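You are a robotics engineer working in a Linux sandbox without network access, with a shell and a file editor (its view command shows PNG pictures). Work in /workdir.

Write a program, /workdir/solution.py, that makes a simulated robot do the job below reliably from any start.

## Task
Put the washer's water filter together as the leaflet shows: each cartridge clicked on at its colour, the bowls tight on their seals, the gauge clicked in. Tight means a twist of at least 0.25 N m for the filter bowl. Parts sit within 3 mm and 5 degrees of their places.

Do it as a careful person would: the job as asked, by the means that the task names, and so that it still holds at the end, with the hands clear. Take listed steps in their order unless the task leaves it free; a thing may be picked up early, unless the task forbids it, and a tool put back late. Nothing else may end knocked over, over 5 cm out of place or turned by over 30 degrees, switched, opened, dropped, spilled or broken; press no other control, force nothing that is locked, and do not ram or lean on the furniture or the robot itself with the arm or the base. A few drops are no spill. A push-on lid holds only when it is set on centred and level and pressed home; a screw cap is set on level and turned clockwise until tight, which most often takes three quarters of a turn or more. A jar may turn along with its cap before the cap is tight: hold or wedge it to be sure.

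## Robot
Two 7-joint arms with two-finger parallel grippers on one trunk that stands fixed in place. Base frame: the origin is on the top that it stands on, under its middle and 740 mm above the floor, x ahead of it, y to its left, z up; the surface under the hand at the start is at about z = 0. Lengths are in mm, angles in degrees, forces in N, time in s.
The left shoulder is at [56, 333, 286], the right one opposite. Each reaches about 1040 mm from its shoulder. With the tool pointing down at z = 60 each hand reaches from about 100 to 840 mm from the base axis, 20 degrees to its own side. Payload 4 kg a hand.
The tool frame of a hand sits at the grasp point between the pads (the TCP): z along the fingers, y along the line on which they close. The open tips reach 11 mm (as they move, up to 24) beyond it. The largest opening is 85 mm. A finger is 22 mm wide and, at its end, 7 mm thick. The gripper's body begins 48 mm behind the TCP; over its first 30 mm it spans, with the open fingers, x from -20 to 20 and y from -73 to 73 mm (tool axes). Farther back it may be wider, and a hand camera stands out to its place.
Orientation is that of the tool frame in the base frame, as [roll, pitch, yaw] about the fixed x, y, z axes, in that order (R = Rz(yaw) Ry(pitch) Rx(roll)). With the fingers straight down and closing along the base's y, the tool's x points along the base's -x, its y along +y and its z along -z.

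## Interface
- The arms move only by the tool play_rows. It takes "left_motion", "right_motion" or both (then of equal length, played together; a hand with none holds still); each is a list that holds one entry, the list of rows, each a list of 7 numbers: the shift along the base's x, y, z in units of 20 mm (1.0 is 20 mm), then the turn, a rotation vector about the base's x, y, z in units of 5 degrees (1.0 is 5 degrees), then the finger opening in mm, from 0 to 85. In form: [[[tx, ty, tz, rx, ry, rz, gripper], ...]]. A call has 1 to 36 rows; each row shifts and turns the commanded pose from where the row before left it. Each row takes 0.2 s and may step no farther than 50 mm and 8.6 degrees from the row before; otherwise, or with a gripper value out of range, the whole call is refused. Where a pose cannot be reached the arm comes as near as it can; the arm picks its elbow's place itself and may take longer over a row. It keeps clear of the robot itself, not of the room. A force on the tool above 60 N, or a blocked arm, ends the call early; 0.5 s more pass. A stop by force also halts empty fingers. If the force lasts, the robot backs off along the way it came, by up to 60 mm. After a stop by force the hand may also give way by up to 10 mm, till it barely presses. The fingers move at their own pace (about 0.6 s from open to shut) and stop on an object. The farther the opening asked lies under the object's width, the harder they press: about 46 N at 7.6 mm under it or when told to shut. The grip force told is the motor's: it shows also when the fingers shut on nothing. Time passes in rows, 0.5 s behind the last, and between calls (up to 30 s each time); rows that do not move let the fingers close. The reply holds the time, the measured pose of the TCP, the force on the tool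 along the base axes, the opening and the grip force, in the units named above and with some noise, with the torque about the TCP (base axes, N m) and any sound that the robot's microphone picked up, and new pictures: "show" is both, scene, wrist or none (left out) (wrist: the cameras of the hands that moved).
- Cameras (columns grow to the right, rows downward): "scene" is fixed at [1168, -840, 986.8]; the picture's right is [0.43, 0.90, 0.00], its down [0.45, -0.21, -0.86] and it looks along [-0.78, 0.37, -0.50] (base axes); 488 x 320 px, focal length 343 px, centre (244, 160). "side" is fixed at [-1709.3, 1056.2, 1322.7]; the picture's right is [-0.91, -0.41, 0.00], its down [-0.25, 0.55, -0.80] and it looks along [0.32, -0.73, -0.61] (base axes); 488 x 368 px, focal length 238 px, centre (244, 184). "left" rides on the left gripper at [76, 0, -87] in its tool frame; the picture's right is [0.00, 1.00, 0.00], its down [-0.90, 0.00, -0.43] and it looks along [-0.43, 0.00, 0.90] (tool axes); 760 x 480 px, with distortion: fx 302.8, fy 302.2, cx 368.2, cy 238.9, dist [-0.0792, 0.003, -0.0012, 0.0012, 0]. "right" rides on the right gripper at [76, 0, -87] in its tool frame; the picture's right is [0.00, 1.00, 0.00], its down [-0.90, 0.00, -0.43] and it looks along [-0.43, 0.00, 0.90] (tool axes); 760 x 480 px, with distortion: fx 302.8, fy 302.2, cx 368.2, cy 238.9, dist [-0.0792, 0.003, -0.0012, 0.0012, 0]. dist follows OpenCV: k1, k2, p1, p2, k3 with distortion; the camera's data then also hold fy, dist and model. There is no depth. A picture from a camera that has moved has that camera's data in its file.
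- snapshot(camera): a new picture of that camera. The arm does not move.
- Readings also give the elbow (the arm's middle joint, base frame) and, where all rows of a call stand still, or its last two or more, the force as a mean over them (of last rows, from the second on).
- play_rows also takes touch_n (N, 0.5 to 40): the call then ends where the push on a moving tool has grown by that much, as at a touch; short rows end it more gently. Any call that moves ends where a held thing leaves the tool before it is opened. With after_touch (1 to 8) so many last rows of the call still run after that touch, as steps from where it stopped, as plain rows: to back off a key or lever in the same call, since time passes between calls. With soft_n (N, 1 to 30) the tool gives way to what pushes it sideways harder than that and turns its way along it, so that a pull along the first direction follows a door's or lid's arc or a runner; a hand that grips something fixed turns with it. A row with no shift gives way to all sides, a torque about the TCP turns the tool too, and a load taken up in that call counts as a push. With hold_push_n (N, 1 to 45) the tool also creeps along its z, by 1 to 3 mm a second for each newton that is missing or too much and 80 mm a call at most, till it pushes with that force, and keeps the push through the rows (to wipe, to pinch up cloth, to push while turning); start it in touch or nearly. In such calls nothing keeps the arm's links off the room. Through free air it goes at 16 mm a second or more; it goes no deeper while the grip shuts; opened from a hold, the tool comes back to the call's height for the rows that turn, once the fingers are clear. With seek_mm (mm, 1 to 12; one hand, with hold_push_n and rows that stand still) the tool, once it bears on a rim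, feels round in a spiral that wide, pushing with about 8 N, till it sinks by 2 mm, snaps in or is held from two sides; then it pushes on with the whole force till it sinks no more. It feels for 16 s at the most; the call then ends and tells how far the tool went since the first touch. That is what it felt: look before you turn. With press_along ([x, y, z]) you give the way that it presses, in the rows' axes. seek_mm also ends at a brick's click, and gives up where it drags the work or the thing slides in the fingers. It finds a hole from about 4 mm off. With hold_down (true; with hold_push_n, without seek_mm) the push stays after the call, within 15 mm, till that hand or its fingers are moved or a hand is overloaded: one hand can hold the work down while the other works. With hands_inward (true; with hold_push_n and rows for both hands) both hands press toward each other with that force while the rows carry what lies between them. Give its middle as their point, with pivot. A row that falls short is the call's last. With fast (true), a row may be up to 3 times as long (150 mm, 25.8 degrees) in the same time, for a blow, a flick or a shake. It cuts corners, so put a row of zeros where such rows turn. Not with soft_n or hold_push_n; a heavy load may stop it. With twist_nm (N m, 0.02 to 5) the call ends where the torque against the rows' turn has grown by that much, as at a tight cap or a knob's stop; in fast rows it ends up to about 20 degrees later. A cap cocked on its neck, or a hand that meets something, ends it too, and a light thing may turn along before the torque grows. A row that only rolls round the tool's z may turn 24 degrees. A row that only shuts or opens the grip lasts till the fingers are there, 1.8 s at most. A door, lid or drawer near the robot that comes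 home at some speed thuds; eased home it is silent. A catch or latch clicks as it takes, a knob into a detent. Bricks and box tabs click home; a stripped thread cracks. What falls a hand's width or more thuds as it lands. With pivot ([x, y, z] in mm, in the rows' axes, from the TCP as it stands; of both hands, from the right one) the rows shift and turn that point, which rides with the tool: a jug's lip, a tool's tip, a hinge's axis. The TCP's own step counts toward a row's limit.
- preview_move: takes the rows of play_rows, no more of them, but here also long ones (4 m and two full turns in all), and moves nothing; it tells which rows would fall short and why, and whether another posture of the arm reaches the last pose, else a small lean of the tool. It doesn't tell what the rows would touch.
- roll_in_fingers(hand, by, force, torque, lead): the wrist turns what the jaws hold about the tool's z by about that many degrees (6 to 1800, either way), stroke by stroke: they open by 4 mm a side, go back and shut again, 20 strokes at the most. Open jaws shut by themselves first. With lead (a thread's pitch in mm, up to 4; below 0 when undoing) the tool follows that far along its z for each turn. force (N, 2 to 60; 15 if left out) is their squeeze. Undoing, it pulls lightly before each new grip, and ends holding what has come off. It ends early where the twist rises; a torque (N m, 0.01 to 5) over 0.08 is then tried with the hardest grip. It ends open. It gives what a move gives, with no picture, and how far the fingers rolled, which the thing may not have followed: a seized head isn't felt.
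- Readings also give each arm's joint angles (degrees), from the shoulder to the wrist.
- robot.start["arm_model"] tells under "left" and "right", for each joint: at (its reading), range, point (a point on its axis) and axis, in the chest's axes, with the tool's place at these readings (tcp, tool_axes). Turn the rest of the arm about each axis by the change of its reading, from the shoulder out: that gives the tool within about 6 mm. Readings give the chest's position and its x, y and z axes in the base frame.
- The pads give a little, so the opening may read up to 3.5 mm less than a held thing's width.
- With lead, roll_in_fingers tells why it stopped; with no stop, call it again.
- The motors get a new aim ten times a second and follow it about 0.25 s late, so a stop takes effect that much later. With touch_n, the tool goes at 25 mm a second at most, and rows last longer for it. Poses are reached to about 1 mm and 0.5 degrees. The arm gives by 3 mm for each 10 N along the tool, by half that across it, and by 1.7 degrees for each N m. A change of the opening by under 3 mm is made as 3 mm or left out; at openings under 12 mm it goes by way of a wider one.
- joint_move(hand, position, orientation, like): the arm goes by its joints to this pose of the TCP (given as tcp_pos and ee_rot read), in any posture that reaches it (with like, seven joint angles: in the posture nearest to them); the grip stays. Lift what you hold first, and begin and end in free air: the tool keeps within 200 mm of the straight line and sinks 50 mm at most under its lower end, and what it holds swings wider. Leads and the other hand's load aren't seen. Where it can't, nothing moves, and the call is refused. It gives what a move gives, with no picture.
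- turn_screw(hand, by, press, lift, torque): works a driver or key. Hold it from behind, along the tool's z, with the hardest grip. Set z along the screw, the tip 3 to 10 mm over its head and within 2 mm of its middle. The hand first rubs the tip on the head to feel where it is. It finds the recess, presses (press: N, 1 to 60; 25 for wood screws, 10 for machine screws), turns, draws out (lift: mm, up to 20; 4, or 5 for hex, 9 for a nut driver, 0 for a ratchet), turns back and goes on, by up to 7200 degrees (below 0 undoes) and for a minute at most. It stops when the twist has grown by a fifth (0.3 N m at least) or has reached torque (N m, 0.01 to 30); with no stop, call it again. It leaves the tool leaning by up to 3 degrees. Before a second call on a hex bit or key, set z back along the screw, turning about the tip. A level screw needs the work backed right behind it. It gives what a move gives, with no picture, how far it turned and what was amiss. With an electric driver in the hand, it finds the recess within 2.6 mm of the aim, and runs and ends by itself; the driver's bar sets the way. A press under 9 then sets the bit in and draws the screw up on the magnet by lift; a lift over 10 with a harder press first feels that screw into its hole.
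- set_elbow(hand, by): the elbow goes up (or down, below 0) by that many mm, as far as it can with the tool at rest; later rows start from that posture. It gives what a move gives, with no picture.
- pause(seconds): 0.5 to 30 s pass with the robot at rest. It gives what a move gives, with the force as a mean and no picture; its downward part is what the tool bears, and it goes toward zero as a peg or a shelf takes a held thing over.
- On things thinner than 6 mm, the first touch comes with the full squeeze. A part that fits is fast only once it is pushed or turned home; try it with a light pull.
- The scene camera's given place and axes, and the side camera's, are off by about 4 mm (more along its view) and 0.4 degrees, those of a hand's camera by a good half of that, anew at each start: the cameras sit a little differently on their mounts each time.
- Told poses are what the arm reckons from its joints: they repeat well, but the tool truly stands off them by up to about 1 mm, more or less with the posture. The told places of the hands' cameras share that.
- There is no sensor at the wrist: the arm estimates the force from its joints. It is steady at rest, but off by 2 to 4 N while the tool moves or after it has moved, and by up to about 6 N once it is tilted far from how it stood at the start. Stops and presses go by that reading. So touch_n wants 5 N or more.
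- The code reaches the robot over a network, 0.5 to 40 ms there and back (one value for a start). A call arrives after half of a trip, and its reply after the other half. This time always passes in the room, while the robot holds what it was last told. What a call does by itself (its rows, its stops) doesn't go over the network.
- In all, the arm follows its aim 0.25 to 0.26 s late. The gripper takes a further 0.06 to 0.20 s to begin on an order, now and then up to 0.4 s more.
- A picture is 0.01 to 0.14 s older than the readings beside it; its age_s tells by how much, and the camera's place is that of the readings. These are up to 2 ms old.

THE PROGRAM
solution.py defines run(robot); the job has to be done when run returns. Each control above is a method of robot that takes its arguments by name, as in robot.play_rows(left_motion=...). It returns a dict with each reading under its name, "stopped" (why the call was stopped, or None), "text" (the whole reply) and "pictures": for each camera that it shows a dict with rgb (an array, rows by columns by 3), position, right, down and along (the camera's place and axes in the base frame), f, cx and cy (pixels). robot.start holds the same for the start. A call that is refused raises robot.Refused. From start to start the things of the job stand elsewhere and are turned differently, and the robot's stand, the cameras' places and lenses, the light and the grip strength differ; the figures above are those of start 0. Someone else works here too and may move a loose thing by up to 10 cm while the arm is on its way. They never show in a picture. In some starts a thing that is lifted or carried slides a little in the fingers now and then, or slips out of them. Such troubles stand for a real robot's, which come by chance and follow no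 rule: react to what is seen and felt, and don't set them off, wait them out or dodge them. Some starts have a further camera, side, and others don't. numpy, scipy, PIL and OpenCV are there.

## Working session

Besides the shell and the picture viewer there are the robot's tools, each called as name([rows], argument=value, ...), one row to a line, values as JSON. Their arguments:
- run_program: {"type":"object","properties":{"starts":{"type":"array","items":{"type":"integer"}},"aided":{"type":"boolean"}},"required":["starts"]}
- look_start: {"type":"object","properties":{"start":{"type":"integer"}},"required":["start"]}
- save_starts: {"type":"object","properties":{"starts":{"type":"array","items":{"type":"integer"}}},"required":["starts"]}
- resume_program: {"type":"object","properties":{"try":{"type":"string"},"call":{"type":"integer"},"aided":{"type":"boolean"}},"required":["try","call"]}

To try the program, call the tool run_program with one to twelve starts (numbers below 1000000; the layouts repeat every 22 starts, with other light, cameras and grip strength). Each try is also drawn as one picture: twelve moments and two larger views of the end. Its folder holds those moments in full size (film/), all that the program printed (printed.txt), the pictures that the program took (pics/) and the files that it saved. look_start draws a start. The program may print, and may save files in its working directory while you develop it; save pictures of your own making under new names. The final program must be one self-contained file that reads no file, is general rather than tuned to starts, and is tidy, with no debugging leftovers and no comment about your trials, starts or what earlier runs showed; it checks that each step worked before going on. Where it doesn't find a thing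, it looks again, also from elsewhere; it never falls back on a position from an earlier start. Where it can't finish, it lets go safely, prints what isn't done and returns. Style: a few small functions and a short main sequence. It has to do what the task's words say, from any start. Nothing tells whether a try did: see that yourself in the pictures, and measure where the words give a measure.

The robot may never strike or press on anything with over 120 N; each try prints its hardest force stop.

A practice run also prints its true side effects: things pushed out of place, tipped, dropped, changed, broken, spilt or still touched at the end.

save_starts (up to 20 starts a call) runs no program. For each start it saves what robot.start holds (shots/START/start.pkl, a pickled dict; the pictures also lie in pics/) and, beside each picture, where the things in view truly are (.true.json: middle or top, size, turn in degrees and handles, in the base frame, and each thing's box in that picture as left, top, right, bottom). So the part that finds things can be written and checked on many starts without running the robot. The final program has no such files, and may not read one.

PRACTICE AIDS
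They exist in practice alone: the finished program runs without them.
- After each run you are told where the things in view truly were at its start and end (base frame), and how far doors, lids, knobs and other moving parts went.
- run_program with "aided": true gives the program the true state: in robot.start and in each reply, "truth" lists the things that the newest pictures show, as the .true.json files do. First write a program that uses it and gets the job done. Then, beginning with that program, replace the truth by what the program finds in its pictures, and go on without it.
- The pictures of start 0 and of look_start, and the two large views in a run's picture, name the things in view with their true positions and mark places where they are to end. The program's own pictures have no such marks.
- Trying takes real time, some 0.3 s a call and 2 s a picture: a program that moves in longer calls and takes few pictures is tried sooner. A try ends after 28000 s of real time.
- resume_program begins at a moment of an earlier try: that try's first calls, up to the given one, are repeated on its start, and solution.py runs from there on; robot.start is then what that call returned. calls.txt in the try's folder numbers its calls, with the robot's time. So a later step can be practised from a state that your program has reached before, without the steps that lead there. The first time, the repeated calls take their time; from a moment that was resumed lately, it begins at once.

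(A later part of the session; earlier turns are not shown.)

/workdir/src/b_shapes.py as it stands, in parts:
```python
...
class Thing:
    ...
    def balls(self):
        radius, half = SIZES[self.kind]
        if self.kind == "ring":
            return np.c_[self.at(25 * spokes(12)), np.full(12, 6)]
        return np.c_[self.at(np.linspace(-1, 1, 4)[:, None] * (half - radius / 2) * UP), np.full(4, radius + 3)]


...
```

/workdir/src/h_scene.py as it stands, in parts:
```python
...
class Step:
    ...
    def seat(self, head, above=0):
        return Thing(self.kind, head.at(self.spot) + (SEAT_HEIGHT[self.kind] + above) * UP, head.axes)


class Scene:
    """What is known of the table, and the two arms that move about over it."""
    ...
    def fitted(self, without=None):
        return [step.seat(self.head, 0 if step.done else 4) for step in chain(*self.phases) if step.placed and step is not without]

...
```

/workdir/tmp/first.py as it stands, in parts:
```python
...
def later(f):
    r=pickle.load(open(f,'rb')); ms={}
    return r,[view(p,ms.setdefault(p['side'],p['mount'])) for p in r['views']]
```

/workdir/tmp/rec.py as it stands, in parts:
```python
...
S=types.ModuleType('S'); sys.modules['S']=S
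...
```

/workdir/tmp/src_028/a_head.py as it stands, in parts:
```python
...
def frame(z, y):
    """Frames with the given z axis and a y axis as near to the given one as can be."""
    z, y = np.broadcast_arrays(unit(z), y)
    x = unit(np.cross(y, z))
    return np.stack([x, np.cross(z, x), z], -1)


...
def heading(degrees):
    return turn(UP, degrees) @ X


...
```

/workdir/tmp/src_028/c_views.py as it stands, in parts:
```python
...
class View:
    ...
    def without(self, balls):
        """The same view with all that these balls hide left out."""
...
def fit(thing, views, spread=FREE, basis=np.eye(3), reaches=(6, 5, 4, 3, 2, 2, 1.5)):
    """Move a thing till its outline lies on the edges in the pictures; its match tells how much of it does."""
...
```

View /workdir/tmp/o.png

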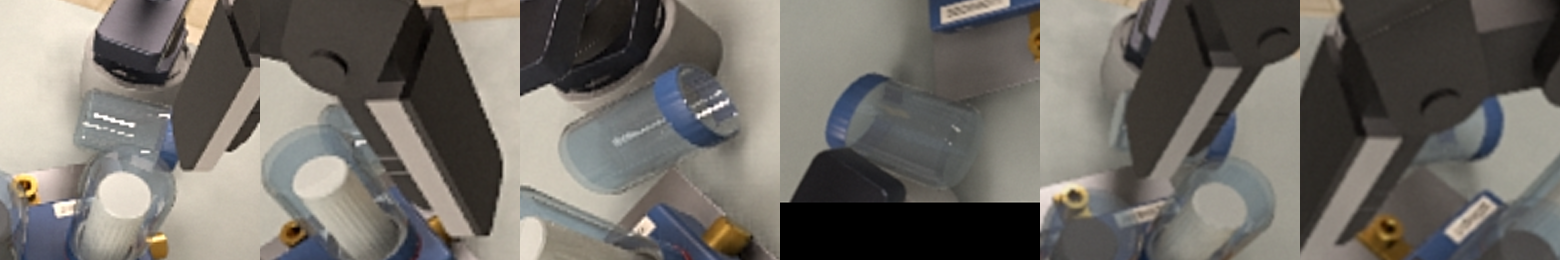

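```bash
cd /workdir/tmp && cat > w12.py <<'E'
from first import *
for f in sys.argv[1:]:
    r,views=later(f); sc=S.Scene(Rb); sc.head=S.Thing(**r['head']); sc.phases=[[S.Step(**s) for s in p] for p in r['phases']]
    bare=[v.without([b for p in sc.fitted() for b in p.balls()]) for v in views]; out=[]
    for st in sc.phases[2]:
        if not st.placed:
            for h in (0,9):
                t=S.fit(st.seat(sc.head,h),bare,(2,2,4,3,3,3)); out.append('%.2f@%.0f'%(t.match,t.centre[2]))
            out.append('|')
    if 'start46' in f:
        t=S.fit(S.Thing('bowl',np.array([75,21,27.]),S.frame(S.heading(float(os.environ.get('A',99))),S.UP)),bare); out.append('mast %.2f %s'%(t.match,t.centre))
    print(f[8:],*out,flush=True)
E
timeout 500 python3 w12.py ../runs/029_start46/rec_0{730,881,917,966}_survey.pkl ../runs/029_start46/rec_1*_survey.pkl ../runs/029_start55/rec_0{723,787,854,924,995}_survey.pkl ../runs/028_start13/*survey.pkl ../runs/028_start44/rec_0420_survey.pkl
```

```text
029_start46/rec_0730_survey.pkl 0.30@77 0.24@95 | 0.19@86 0.13@97 | 0.13@82 0.14@95 | mast 0.49 [75.  21.8 27.1]
029_start46/rec_0881_survey.pkl 0.59@85 0.58@86 | 0.17@88 0.17@92 | mast 0.38 [75.9 23.8 27.1]
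029_start46/rec_0917_survey.pkl 0.66@85 0.66@86 | 0.25@82 0.23@88 | mast 0.48 [75.8 22.8 27.2]
029_start46/rec_0966_survey.pkl 0.62@86 0.62@86 | 0.20@85 0.15@96 | mast 0.43 [75.7 24.  26.6]
029_start46/rec_1003_survey.pkl 0.61@86 0.61@86 | 0.18@85 0.17@89 | mast 0.48 [76.  23.8 27.3]
029_start46/rec_1043_survey.pkl 0.62@86 0.62@86 | 0.15@88 0.15@93 | mast 0.49 [76.5 22.7 27.6]
029_start46/rec_1074_survey.pkl 0.63@86 0.62@86 | 0.20@81 0.14@99 | mast 0.50 [75.5 23.8 27. ]
029_start46/rec_1110_survey.pkl 0.51@86 0.51@86 | 0.15@79 0.14@92 | mast 0.48 [74.7 23.9 25.8]
029_start55/rec_0723_survey.pkl 0.75@88 0.76@94 | 0.12@86 0.14@96 | 0.11@82 0.15@94 |
029_start55/rec_0787_survey.pkl 0.65@89 0.76@94 | 0.21@87 0.20@88 | 0.16@83 0.14@92 |
029_start55/rec_0854_survey.pkl 0.75@91 0.77@93 | 0.15@86 0.15@96 | 0.22@86 0.17@90 |
029_start55/rec_0924_survey.pkl 0.79@86 0.76@93 | 0.16@86 0.13@100 | 0.20@76 0.15@93 |
029_start55/rec_0995_survey.pkl 0.77@94 0.78@94 | 0.12@88 0.12@90 | 0.12@83 0.14@95 |
028_start13/rec_0265_survey.pkl 0.14@77 0.15@86 | 0.16@85 0.16@96 | 0.15@81 0.15@88 |
028_start44/rec_0420_survey.pkl 0.21@93 0.19@94 | 0.20@81 0.18@92 |
```

```bash
cd /workdir && wc -l src/*.py && cat src/a_head.py src/b_shapes.py src/c_views.py
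```

```text
  124 src/a_head.py
  161 src/b_shapes.py
  124 src/c_views.py
  192 src/d_search.py
  145 src/e_arm.py
  179 src/f_motion.py
  134 src/g_plan.py
  187 src/h_scene.py
  114 src/i_steps.py
  319 src/j_main.py
 1679 total
"""Assemble the water filter: seals, cartridges, bowls and gauge, in the leaflet's order.

Lengths are in mm and angles in degrees, all in the robot's base frame unless said otherwise.
"""
from contextlib import suppress
from copy import copy
from dataclasses import dataclass, replace
from itertools import chain, product

import cv2
import numpy as np
from scipy import ndimage
from scipy.sparse.csgraph import dijkstra
from scipy.spatial.distance import cdist
from scipy.spatial.transform import Rotation

X, Y, UP = np.eye(3)


class Setback(Exception):
    """A step did not work; the scene has to be looked at again."""


# ---------------------------------------------------------------- geometry

def norm(v):
    return np.linalg.norm(v, axis=-1)


def unit(v):
    v = np.asarray(v, float)
    return v / np.maximum(norm(v), 1e-9)[..., None]


def dot(a, b):
    return np.einsum("...i,...i", a, b)


def apply(turns, v):
    return np.einsum("...ij,...j->...i", turns, v)


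def flipped(turns):
    return np.swapaxes(turns, -1, -2)


def turn(axis, degrees):
    """Rotation matrices about one axis, for any array of angles."""
    cross = np.cross(np.eye(3), axis)
    angle = np.radians(degrees)[..., None, None]
    return np.eye(3) + np.sin(angle) * cross + (1 - np.cos(angle)) * (cross @ cross)


def rotvec(turns):
    return Rotation.from_matrix(turns.reshape(-1, 3, 3)).as_rotvec(degrees=True).reshape(turns.shape[:-1])


def from_rotvec(v):
    return Rotation.from_rotvec(v, degrees=True).as_matrix()


def frame(z, y):
    """Frames with the given z axis and a y axis as near to the given one as can be."""
    z, y = np.broadcast_arrays(unit(z), y)
    x = unit(np.cross(y, z))
    return np.stack([x, np.cross(z, x), z], -1)


def frame_about(z):
    return frame(z, Y if abs(z[1]) < 0.8 else X)


def heading(degrees):
    return turn(UP, degrees) @ X


def angle_between(a, b):
    return np.degrees(np.arccos(np.clip(dot(unit(a), unit(b)), -1, 1)))


@dataclass
class Box:
    centre: np.ndarray
    axes: np.ndarray
    half: tuple

    def distance(self, points):
        out = np.abs((points - self.centre) @ self.axes) - self.half
        return norm(np.maximum(out, 0)) + np.minimum(out.max(-1), 0)


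@dataclass
class Cylinder:
    centre: np.ndarray
    axis: np.ndarray
    radius: float
    half: float

    def distance(self, points):
        offset = points - self.centre
        along = offset @ self.axis
        side = np.sqrt(np.maximum(dot(offset, offset) - along ** 2, 0)) - self.radius
        end = np.abs(along) - self.half
        return np.hypot(np.maximum(side, 0), np.maximum(end, 0)) + np.minimum(np.maximum(side, end), 0)


@dataclass
class Rod:
    start: np.ndarray
    end: np.ndarray
    radius: float

    def distance(self, points):
        span, offset = self.end - self.start, points - self.start
        share = np.clip(offset @ span / (span @ span), 0, 1)
        return norm(offset - share[..., None] * span) - self.radius


def clearance(points, radii, solids):
    """Least gap between a set of balls (last but one axis) and the solids or the table."""
    gap = points[..., 2]
    for solid in solids:
        gap = np.minimum(gap, solid.distance(points))
    return (gap - radii).min(-1)


# ---------------------------------------------------------------- the things, each in its own frame
# A part's z axis points up when it is fitted. The head's origin lies on the table under its middle neck.

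CARTRIDGES = ("sediment", "carbon", "resin")
SIZES = {"ring": (27.5, 2), "bowl": (27, 45), "gauge": (19, 16.5), **dict.fromkeys(CARTRIDGES, (16, 39))}
NECKS = np.array([[-85.0, 0, 0], [0, 0, 0], [85, 0, 0]])
PORT = np.array([-42.5, -75, 0])
LABEL = np.array([0, -40, 36.0])
BLOCK_TOP, NECK_TOP, SPIGOT_TOP, PORT_TOP, RAIL_TOP = 36, 52, 60, 24, 17
PAGE = turn(Y, -60)

# Weights on log RGB that make a material brighter than what is around it; ANY takes every contrast.
RED, YELLOW, BLUE, LIGHT, ANY = np.array([[1, -1.6, 0.6], [0.3, 0.7, -1], [-1, 0, 1], [0.6, 0.3, 0.1], [0, 0, 0]])


@dataclass(eq=False)
class Thing:
    kind: str
    centre: np.ndarray
    axes: np.ndarray
    match: float = 0
    directed: bool = False

    @property
    def axis(self):
        return self.axes[:, 2]

    @property
    def lies(self):
        return abs(self.axis[2]) < 0.9

    @property
    def foot(self):
        """The middle of the end that goes onto the head."""
        return self.centre - SIZES[self.kind][1] * self.axis

    @property
    def lowest(self):
        radius, half = SIZES[self.kind]
        rims = [(4.8, -half), (radius, 1), (radius, 16)] if self.kind == "gauge" else [(radius, -half), (radius, half)]
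        return self.centre[2] + min(along * self.axis[2] - out * norm(self.axis[:2]) for out, along in rims)

    def at(self, points):
        return self.centre + points @ self.axes.T

    def moved(self, shift, swing):
        return replace(self, centre=self.centre + shift, axes=from_rotvec(swing) @ self.axes)

    def reversed(self):
        return replace(self, axes=self.axes * [1, -1, -1])

    def box(self, centre, half):
        return Box(self.at(np.array(centre, float)), self.axes, half)

    def solid(self, give=0):
        return Cylinder(self.centre, self.axis, *np.subtract(SIZES[self.kind], give))

    def balls(self):
        radius, half = SIZES[self.kind]
        if self.kind == "ring":
            return np.c_[self.at(25 * spokes(12)), np.full(12, 6)]
        return np.c_[self.at(np.linspace(-1, 1, 4)[:, None] * (half - radius / 2) * UP), np.full(4, radius + 3)]


def spokes(count):
    return heading(np.arange(count) * 360 / count)


def lattice(xs, ys, zs):
    return np.array(list(product(xs, ys, zs)), float)


def edge(points, outward, along, tone, keep=slice(None)):
    """Rows of point, outward direction, tangent and tone that describe a visible edge."""
    return np.hstack(np.broadcast_arrays(points, outward, along, tone))[keep]


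def circle(centre, radius, tone, count=24, keep=slice(None)):
    out = spokes(count)
    return edge(centre + radius * out, out, np.cross(UP, out), tone, keep)


def rectangle(centre, half_x, half_y, tone, spacing=12):
    sides = []
    for out, along, reach, span in ((X, Y, half_x, half_y), (Y, X, half_y, half_x)):
        steps = np.linspace(-0.85, 0.85, max(int(2 * span / spacing), 2))[:, None] * span * along
        sides += [edge(centre + sign * reach * out + steps, sign * out, along, tone) for sign in (1, -1)]
    return np.vstack(sides)


def silhouette(eye, radius, low, high, tone, ends):
    """The outline of a cylinder about the z axis as seen from the eye; ends tells how far each rim is rounded."""
    edges, out, away = [np.empty((0, 12))], spokes(28), np.hypot(*eye[:2])
    if away > radius:
        heights = np.linspace(low + 2 + ends.get(-1, 0), high - 2 - ends.get(1, 0), int((high - low) / 6) + 2)[:, None] * UP
        for side in heading(np.degrees(np.arctan2(eye[1], eye[0]) + np.arccos(radius / away) * np.array([1, -1]))):
            edges.append(edge(radius * side + heights, side, UP, tone))
    for end, fillet in ends.items():
        core = (radius - fillet) * out + ((high if end > 0 else low) - end * fillet) * UP
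        side = unit(np.cross(np.cross(UP, out), eye - core))
        side *= np.sign(dot(side, out))[:, None]
        edges.append(edge(core + fillet * side, side, np.cross(UP, out), tone, end * side[:, 2] > 0))
    return np.vstack(edges)


def head_outline(eye):
    edges = [circle(PORT + PORT_TOP * UP, 5.8, -LIGHT, 12), rectangle(np.array([0, -29.5, 3]), 135, 70, ANY, 20)]
    edges[1] = edges[1][edges[1][:, 1] < -75]
    block = rectangle(np.array([0, -8.0, BLOCK_TOP]), 120, 41, BLUE, 16)
    edges.append(block[(dot(eye - block[:, :3], block[:, 3:6]) < 0) & (block[:, 1] < -20)])
    for neck in NECKS:
        far = spokes(20) @ unit((eye - neck) * [1, 1, 0]) < -0.1
        edges += [rectangle(neck + LABEL, 26, 6, -BLUE, 8), circle(neck + 51 * UP, 22.7, LIGHT, 20, far),
                  circle(neck + 51 * UP, 19, -LIGHT, 20)]
    return np.vstack(edges)


def outline(kind, eye):
    """The edges by which a thing is measured, as seen from the eye."""
    if kind == "head":
        return head_outline(eye)
    if kind == "leaflet":
        page = rectangle(np.array([152.0, 0, 0]), 146, 209, ANY, 12)
        return (page[page[:, 0] < 150].reshape(-1, 4, 3) @ PAGE.T * [[1], [1], [1], [0]]).reshape(-1, 12)
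    if kind == "ring":
        out = spokes(32)
        across = unit(np.cross(np.cross(UP, out), eye - 25.5 * out))
        return np.vstack([edge(25.5 * out + 2 * side, side, np.cross(UP, out), RED) for side in (across, -across)])
    if kind == "bowl":
        return np.vstack([silhouette(eye, 27.3, -45, -29.5, BLUE, {-1: 0, 1: 0}), silhouette(eye, 26.5, -29, 45, -LIGHT, {1: 5.5})])
    if kind == "gauge":
        dial = circle(16.5 * UP, 17.3, LIGHT, keep=slice(24 * (eye[2] > 0.2 * norm(eye))))
        stem = silhouette(eye, 4.8, -16.5, -3, YELLOW, {-1: 0})
        return np.vstack([silhouette(eye, 19.3, 1, 16, ANY, {-1: 0, 1: 1}), dial, stem[:len(stem) * (eye[2] < 0.4 * norm(eye))]])
    return silhouette(eye, 16.3, -38.7, 38.7, {"sediment": ANY, "carbon": -LIGHT, "resin": YELLOW}[kind], {-1: 1.5, 1: 1.5})


def head_solids(head):
    necks = [Cylinder(head.at(neck), UP, radius, top) for neck in NECKS for radius, top in ((22.7, NECK_TOP), (6, SPIGOT_TOP))]
    return necks + [head.box((0, -8, 0), (120, 41, BLOCK_TOP)), head.box((0, -29.5, 0), (135, 70, 4)),
                    head.box((0, 0, 0), (138, 11, 30)), head.box(PORT, (11, 11, PORT_TOP))]


def around_head(head):
    return head.box((0, -15, 0), (150, 85, 150))


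def leaflet_solids(leaflet):
    page = Box(leaflet.at(PAGE @ [150, 0, -20]), leaflet.axes @ PAGE, (155, 216, 20))
    return [page, leaflet.box((142, 0, 70), (57, 216, 70))]


def span(low, high):
    return Box(np.add(low, high) / 2, np.eye(3), np.subtract(high, low) / 2)


def ironing_solids(table_side):
    """The ironing board and its iron, which stand just beyond the table's left side."""
    return [span((-800, table_side + 8, -100), (370, 1100, 140)), span((40, table_side + 55, 0), (245, 1100, 295))]


# ---------------------------------------------------------------- measuring in pictures

class View:
    """A picture of a hand camera. mount is that camera's error (shift and turn), shared by its pictures."""

    def __init__(self, picture, mount, hand):
        self.lens, self.mount = picture, mount
        u, _, v = np.linalg.svd([picture["right"], picture["down"], picture["along"]])
        self.told_axes = (u @ v).T
        self.tones = np.log(cv2.GaussianBlur(np.float32(picture["rgb"]), (0, 0), 0.7) + 4)
        self.clear = np.zeros(self.tones.shape[:2], np.float32)
        self.clear[3:-3, 3:-3] = 1
        self.clear = self.without(hand).clear

    def without(self, balls):
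        """The same view with all that these balls hide left out."""
        view, shell = copy(self), unit(lattice(*[(-2, -1, 1, 2)] * 3))
        view.clear = self.clear.copy()
        for ball in balls:
            points = ball[:3] + ball[3] * shell
            if (unit(points - self.eye) @ self.axes[:, 2] > 0.25).all():
                cv2.fillConvexPoly(view.clear, cv2.convexHull(np.int32(self.project(points))), 0)
        return view

    @property
    def eye(self):
        return self.lens["position"] + self.told_axes @ self.mount[:3]

    @property
    def axes(self):
        return self.told_axes @ from_rotvec(self.mount[3:])

    def project(self, points):
        lens, local = self.lens, (points - self.eye.astype(points.dtype)) @ self.axes.astype(points.dtype)
        x, y = (np.clip(local[..., i] / np.maximum(local[..., 2], 1), -1.9, 1.9) for i in (0, 1))
        k1, k2, p1, p2, k3 = map(float, lens.get("dist", np.zeros(5)))
        r = x * x + y * y
        gain = 1 + r * (k1 + r * (k2 + r * k3))
        u = lens["f"] * (x * gain + 2 * p1 * x * y + p2 * (r + 2 * x * x)) + lens["cx"]
        v = lens.get("fy", lens["f"]) * (y * gain + p1 * (r + 2 * y * y) + 2 * p2 * x * y) + lens["cy"]
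        return np.stack([np.where(local[..., 2] > 1, u, -99), v], -1)

    def look_up(self, image, points):
        return sample(image, self.project(points))


def sample(image, pixels, method=cv2.INTER_LINEAR):
    grid = np.float32(pixels).reshape(len(pixels), -1, 2)
    return cv2.remap(image, grid, None, method).reshape(pixels.shape[:-1] + image.shape[2:])


def trace(thing, view, reach):
    """Follow a thing's outline in a picture, up to reach mm to either side.

    Gives the points in view, how each moves across its edge (pixels per mm), how far off its edge
    was found (pixels) and how distinct that is (0 to 1).
    """
    edges = outline(thing.kind, (view.eye - thing.centre) @ thing.axes)
    points, outward, along = thing.at(edges[:, :3]), edges[:, 3:6] @ thing.axes.T, edges[:, 6:9] @ thing.axes.T
    pixels = view.project(points)
    rates = (view.project(points[:, None] + 0.1 * np.eye(3)) - pixels[:, None]) / 0.1
    normal = unit(apply(flipped(rates), along)[:, ::-1] * [1, -1])
    normal *= np.sign(dot(apply(rates, normal), outward))[:, None]
    steps = np.linspace(-1, 1, 33)
    offsets = steps * np.maximum(reach * view.lens["f"] / norm(points - view.eye), 2.5)[:, None]
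    inner, outer = (sample(view.tones, pixels[:, None] + (offsets + side)[..., None] * normal[:, None], cv2.INTER_CUBIC)
                    for side in (-0.8, 0.8))
    tones = edges[:, None, 9:]
    contrast = np.where(tones.any(-1), dot(inner - outer, tones), 0.6 * norm(inner - outer))
    contrast *= sample(view.clear, pixels[:, None] + offsets[..., None] * normal[:, None])
    best = (np.sqrt(np.maximum(contrast, 0)) * np.exp(-steps ** 2 / 2)).argmax(1)
    rows, seen = np.arange(len(best)), sample(view.clear, pixels) > 0.99
    distinct = np.clip(contrast[rows, best] / 0.06 - 0.3, 0, 1)
    return points[seen], apply(rates, normal)[seen], offsets[rows, best][seen], distinct[seen]


def leverage(points, rates, pivot):
    return np.c_[rates, np.radians(np.cross(points - pivot, rates))]


def robust_step(rates, misses, weights, scale, spread, so_far):
    """Least squares that discounts outliers and keeps so_far plus the step within its spread."""
    stiffness, step = 1 / np.square(spread), np.zeros(len(so_far))
    for _ in range(6):
        trust = rates.T * weights / (1 + ((misses - rates @ step) / scale) ** 2)
        step = np.linalg.solve(trust @ rates + np.diag(stiffness), trust @ misses - stiffness * so_far)
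    return step


FREE, FLAT = (10, 10, 10, 10, 10, 10), (10, 10, 1e-3, 1e-3, 1e-3, 10)


def fit(thing, views, spread=FREE, basis=np.eye(3), reaches=(6, 5, 4, 3, 2, 2, 1.5)):
    """Move a thing till its outline lies on the edges in the pictures; its match tells how much of it does."""
    moved, basis = np.zeros(6), np.kron(np.eye(2), basis)
    for reach in reaches:
        points, rates, misses, distinct = map(np.concatenate, zip(*(trace(thing, view, reach) for view in views)))
        scale = np.maximum(0.3 * reach * norm(rates), 0.6)
        step = robust_step(leverage(points, rates, thing.centre) @ basis, misses, distinct, scale, spread, moved)
        thing, moved = thing.moved(*(basis @ step).reshape(2, 3)), moved + step
    hits = distinct * (np.abs(misses) < np.maximum(norm(rates), 1))
    return replace(thing, match=hits.sum() / max(len(hits), 24))


def calibrate(head, views, mounts):
    """Find the head's pose together with the errors of the cameras' mounts, which are corrected in place."""
    spread = np.r_[FLAT, np.tile([2, 2, 4, 0.3, 0.3, 0.3], len(mounts))]
    for mount in mounts:
        mount[:] = 0
    for reach in (7, 6, 5, 4, 3, 2, 2, 1.5, 1.5):
        rows = []
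        for view in views:
            points, rates, misses, distinct = trace(head, view, reach)
            own = -leverage(points, rates, view.eye) @ np.kron(np.eye(2), view.axes)
            rows.append(np.c_[leverage(points, rates, head.centre),
                              np.hstack([own * (mount is view.mount) for mount in mounts]), misses, distinct])
        rows = np.vstack(rows)
        step = robust_step(rows[:, :-2], *rows[:, -2:].T, 0.35 * reach, spread, np.r_[np.zeros(6), np.ravel(mounts)])
        head = head.moved(step[:3], step[3:6])
        for mount, change in zip(mounts, step[6:].reshape(-1, 6)):
            mount += change
    return fit(head, views, FLAT, reaches=(1.5,))
```

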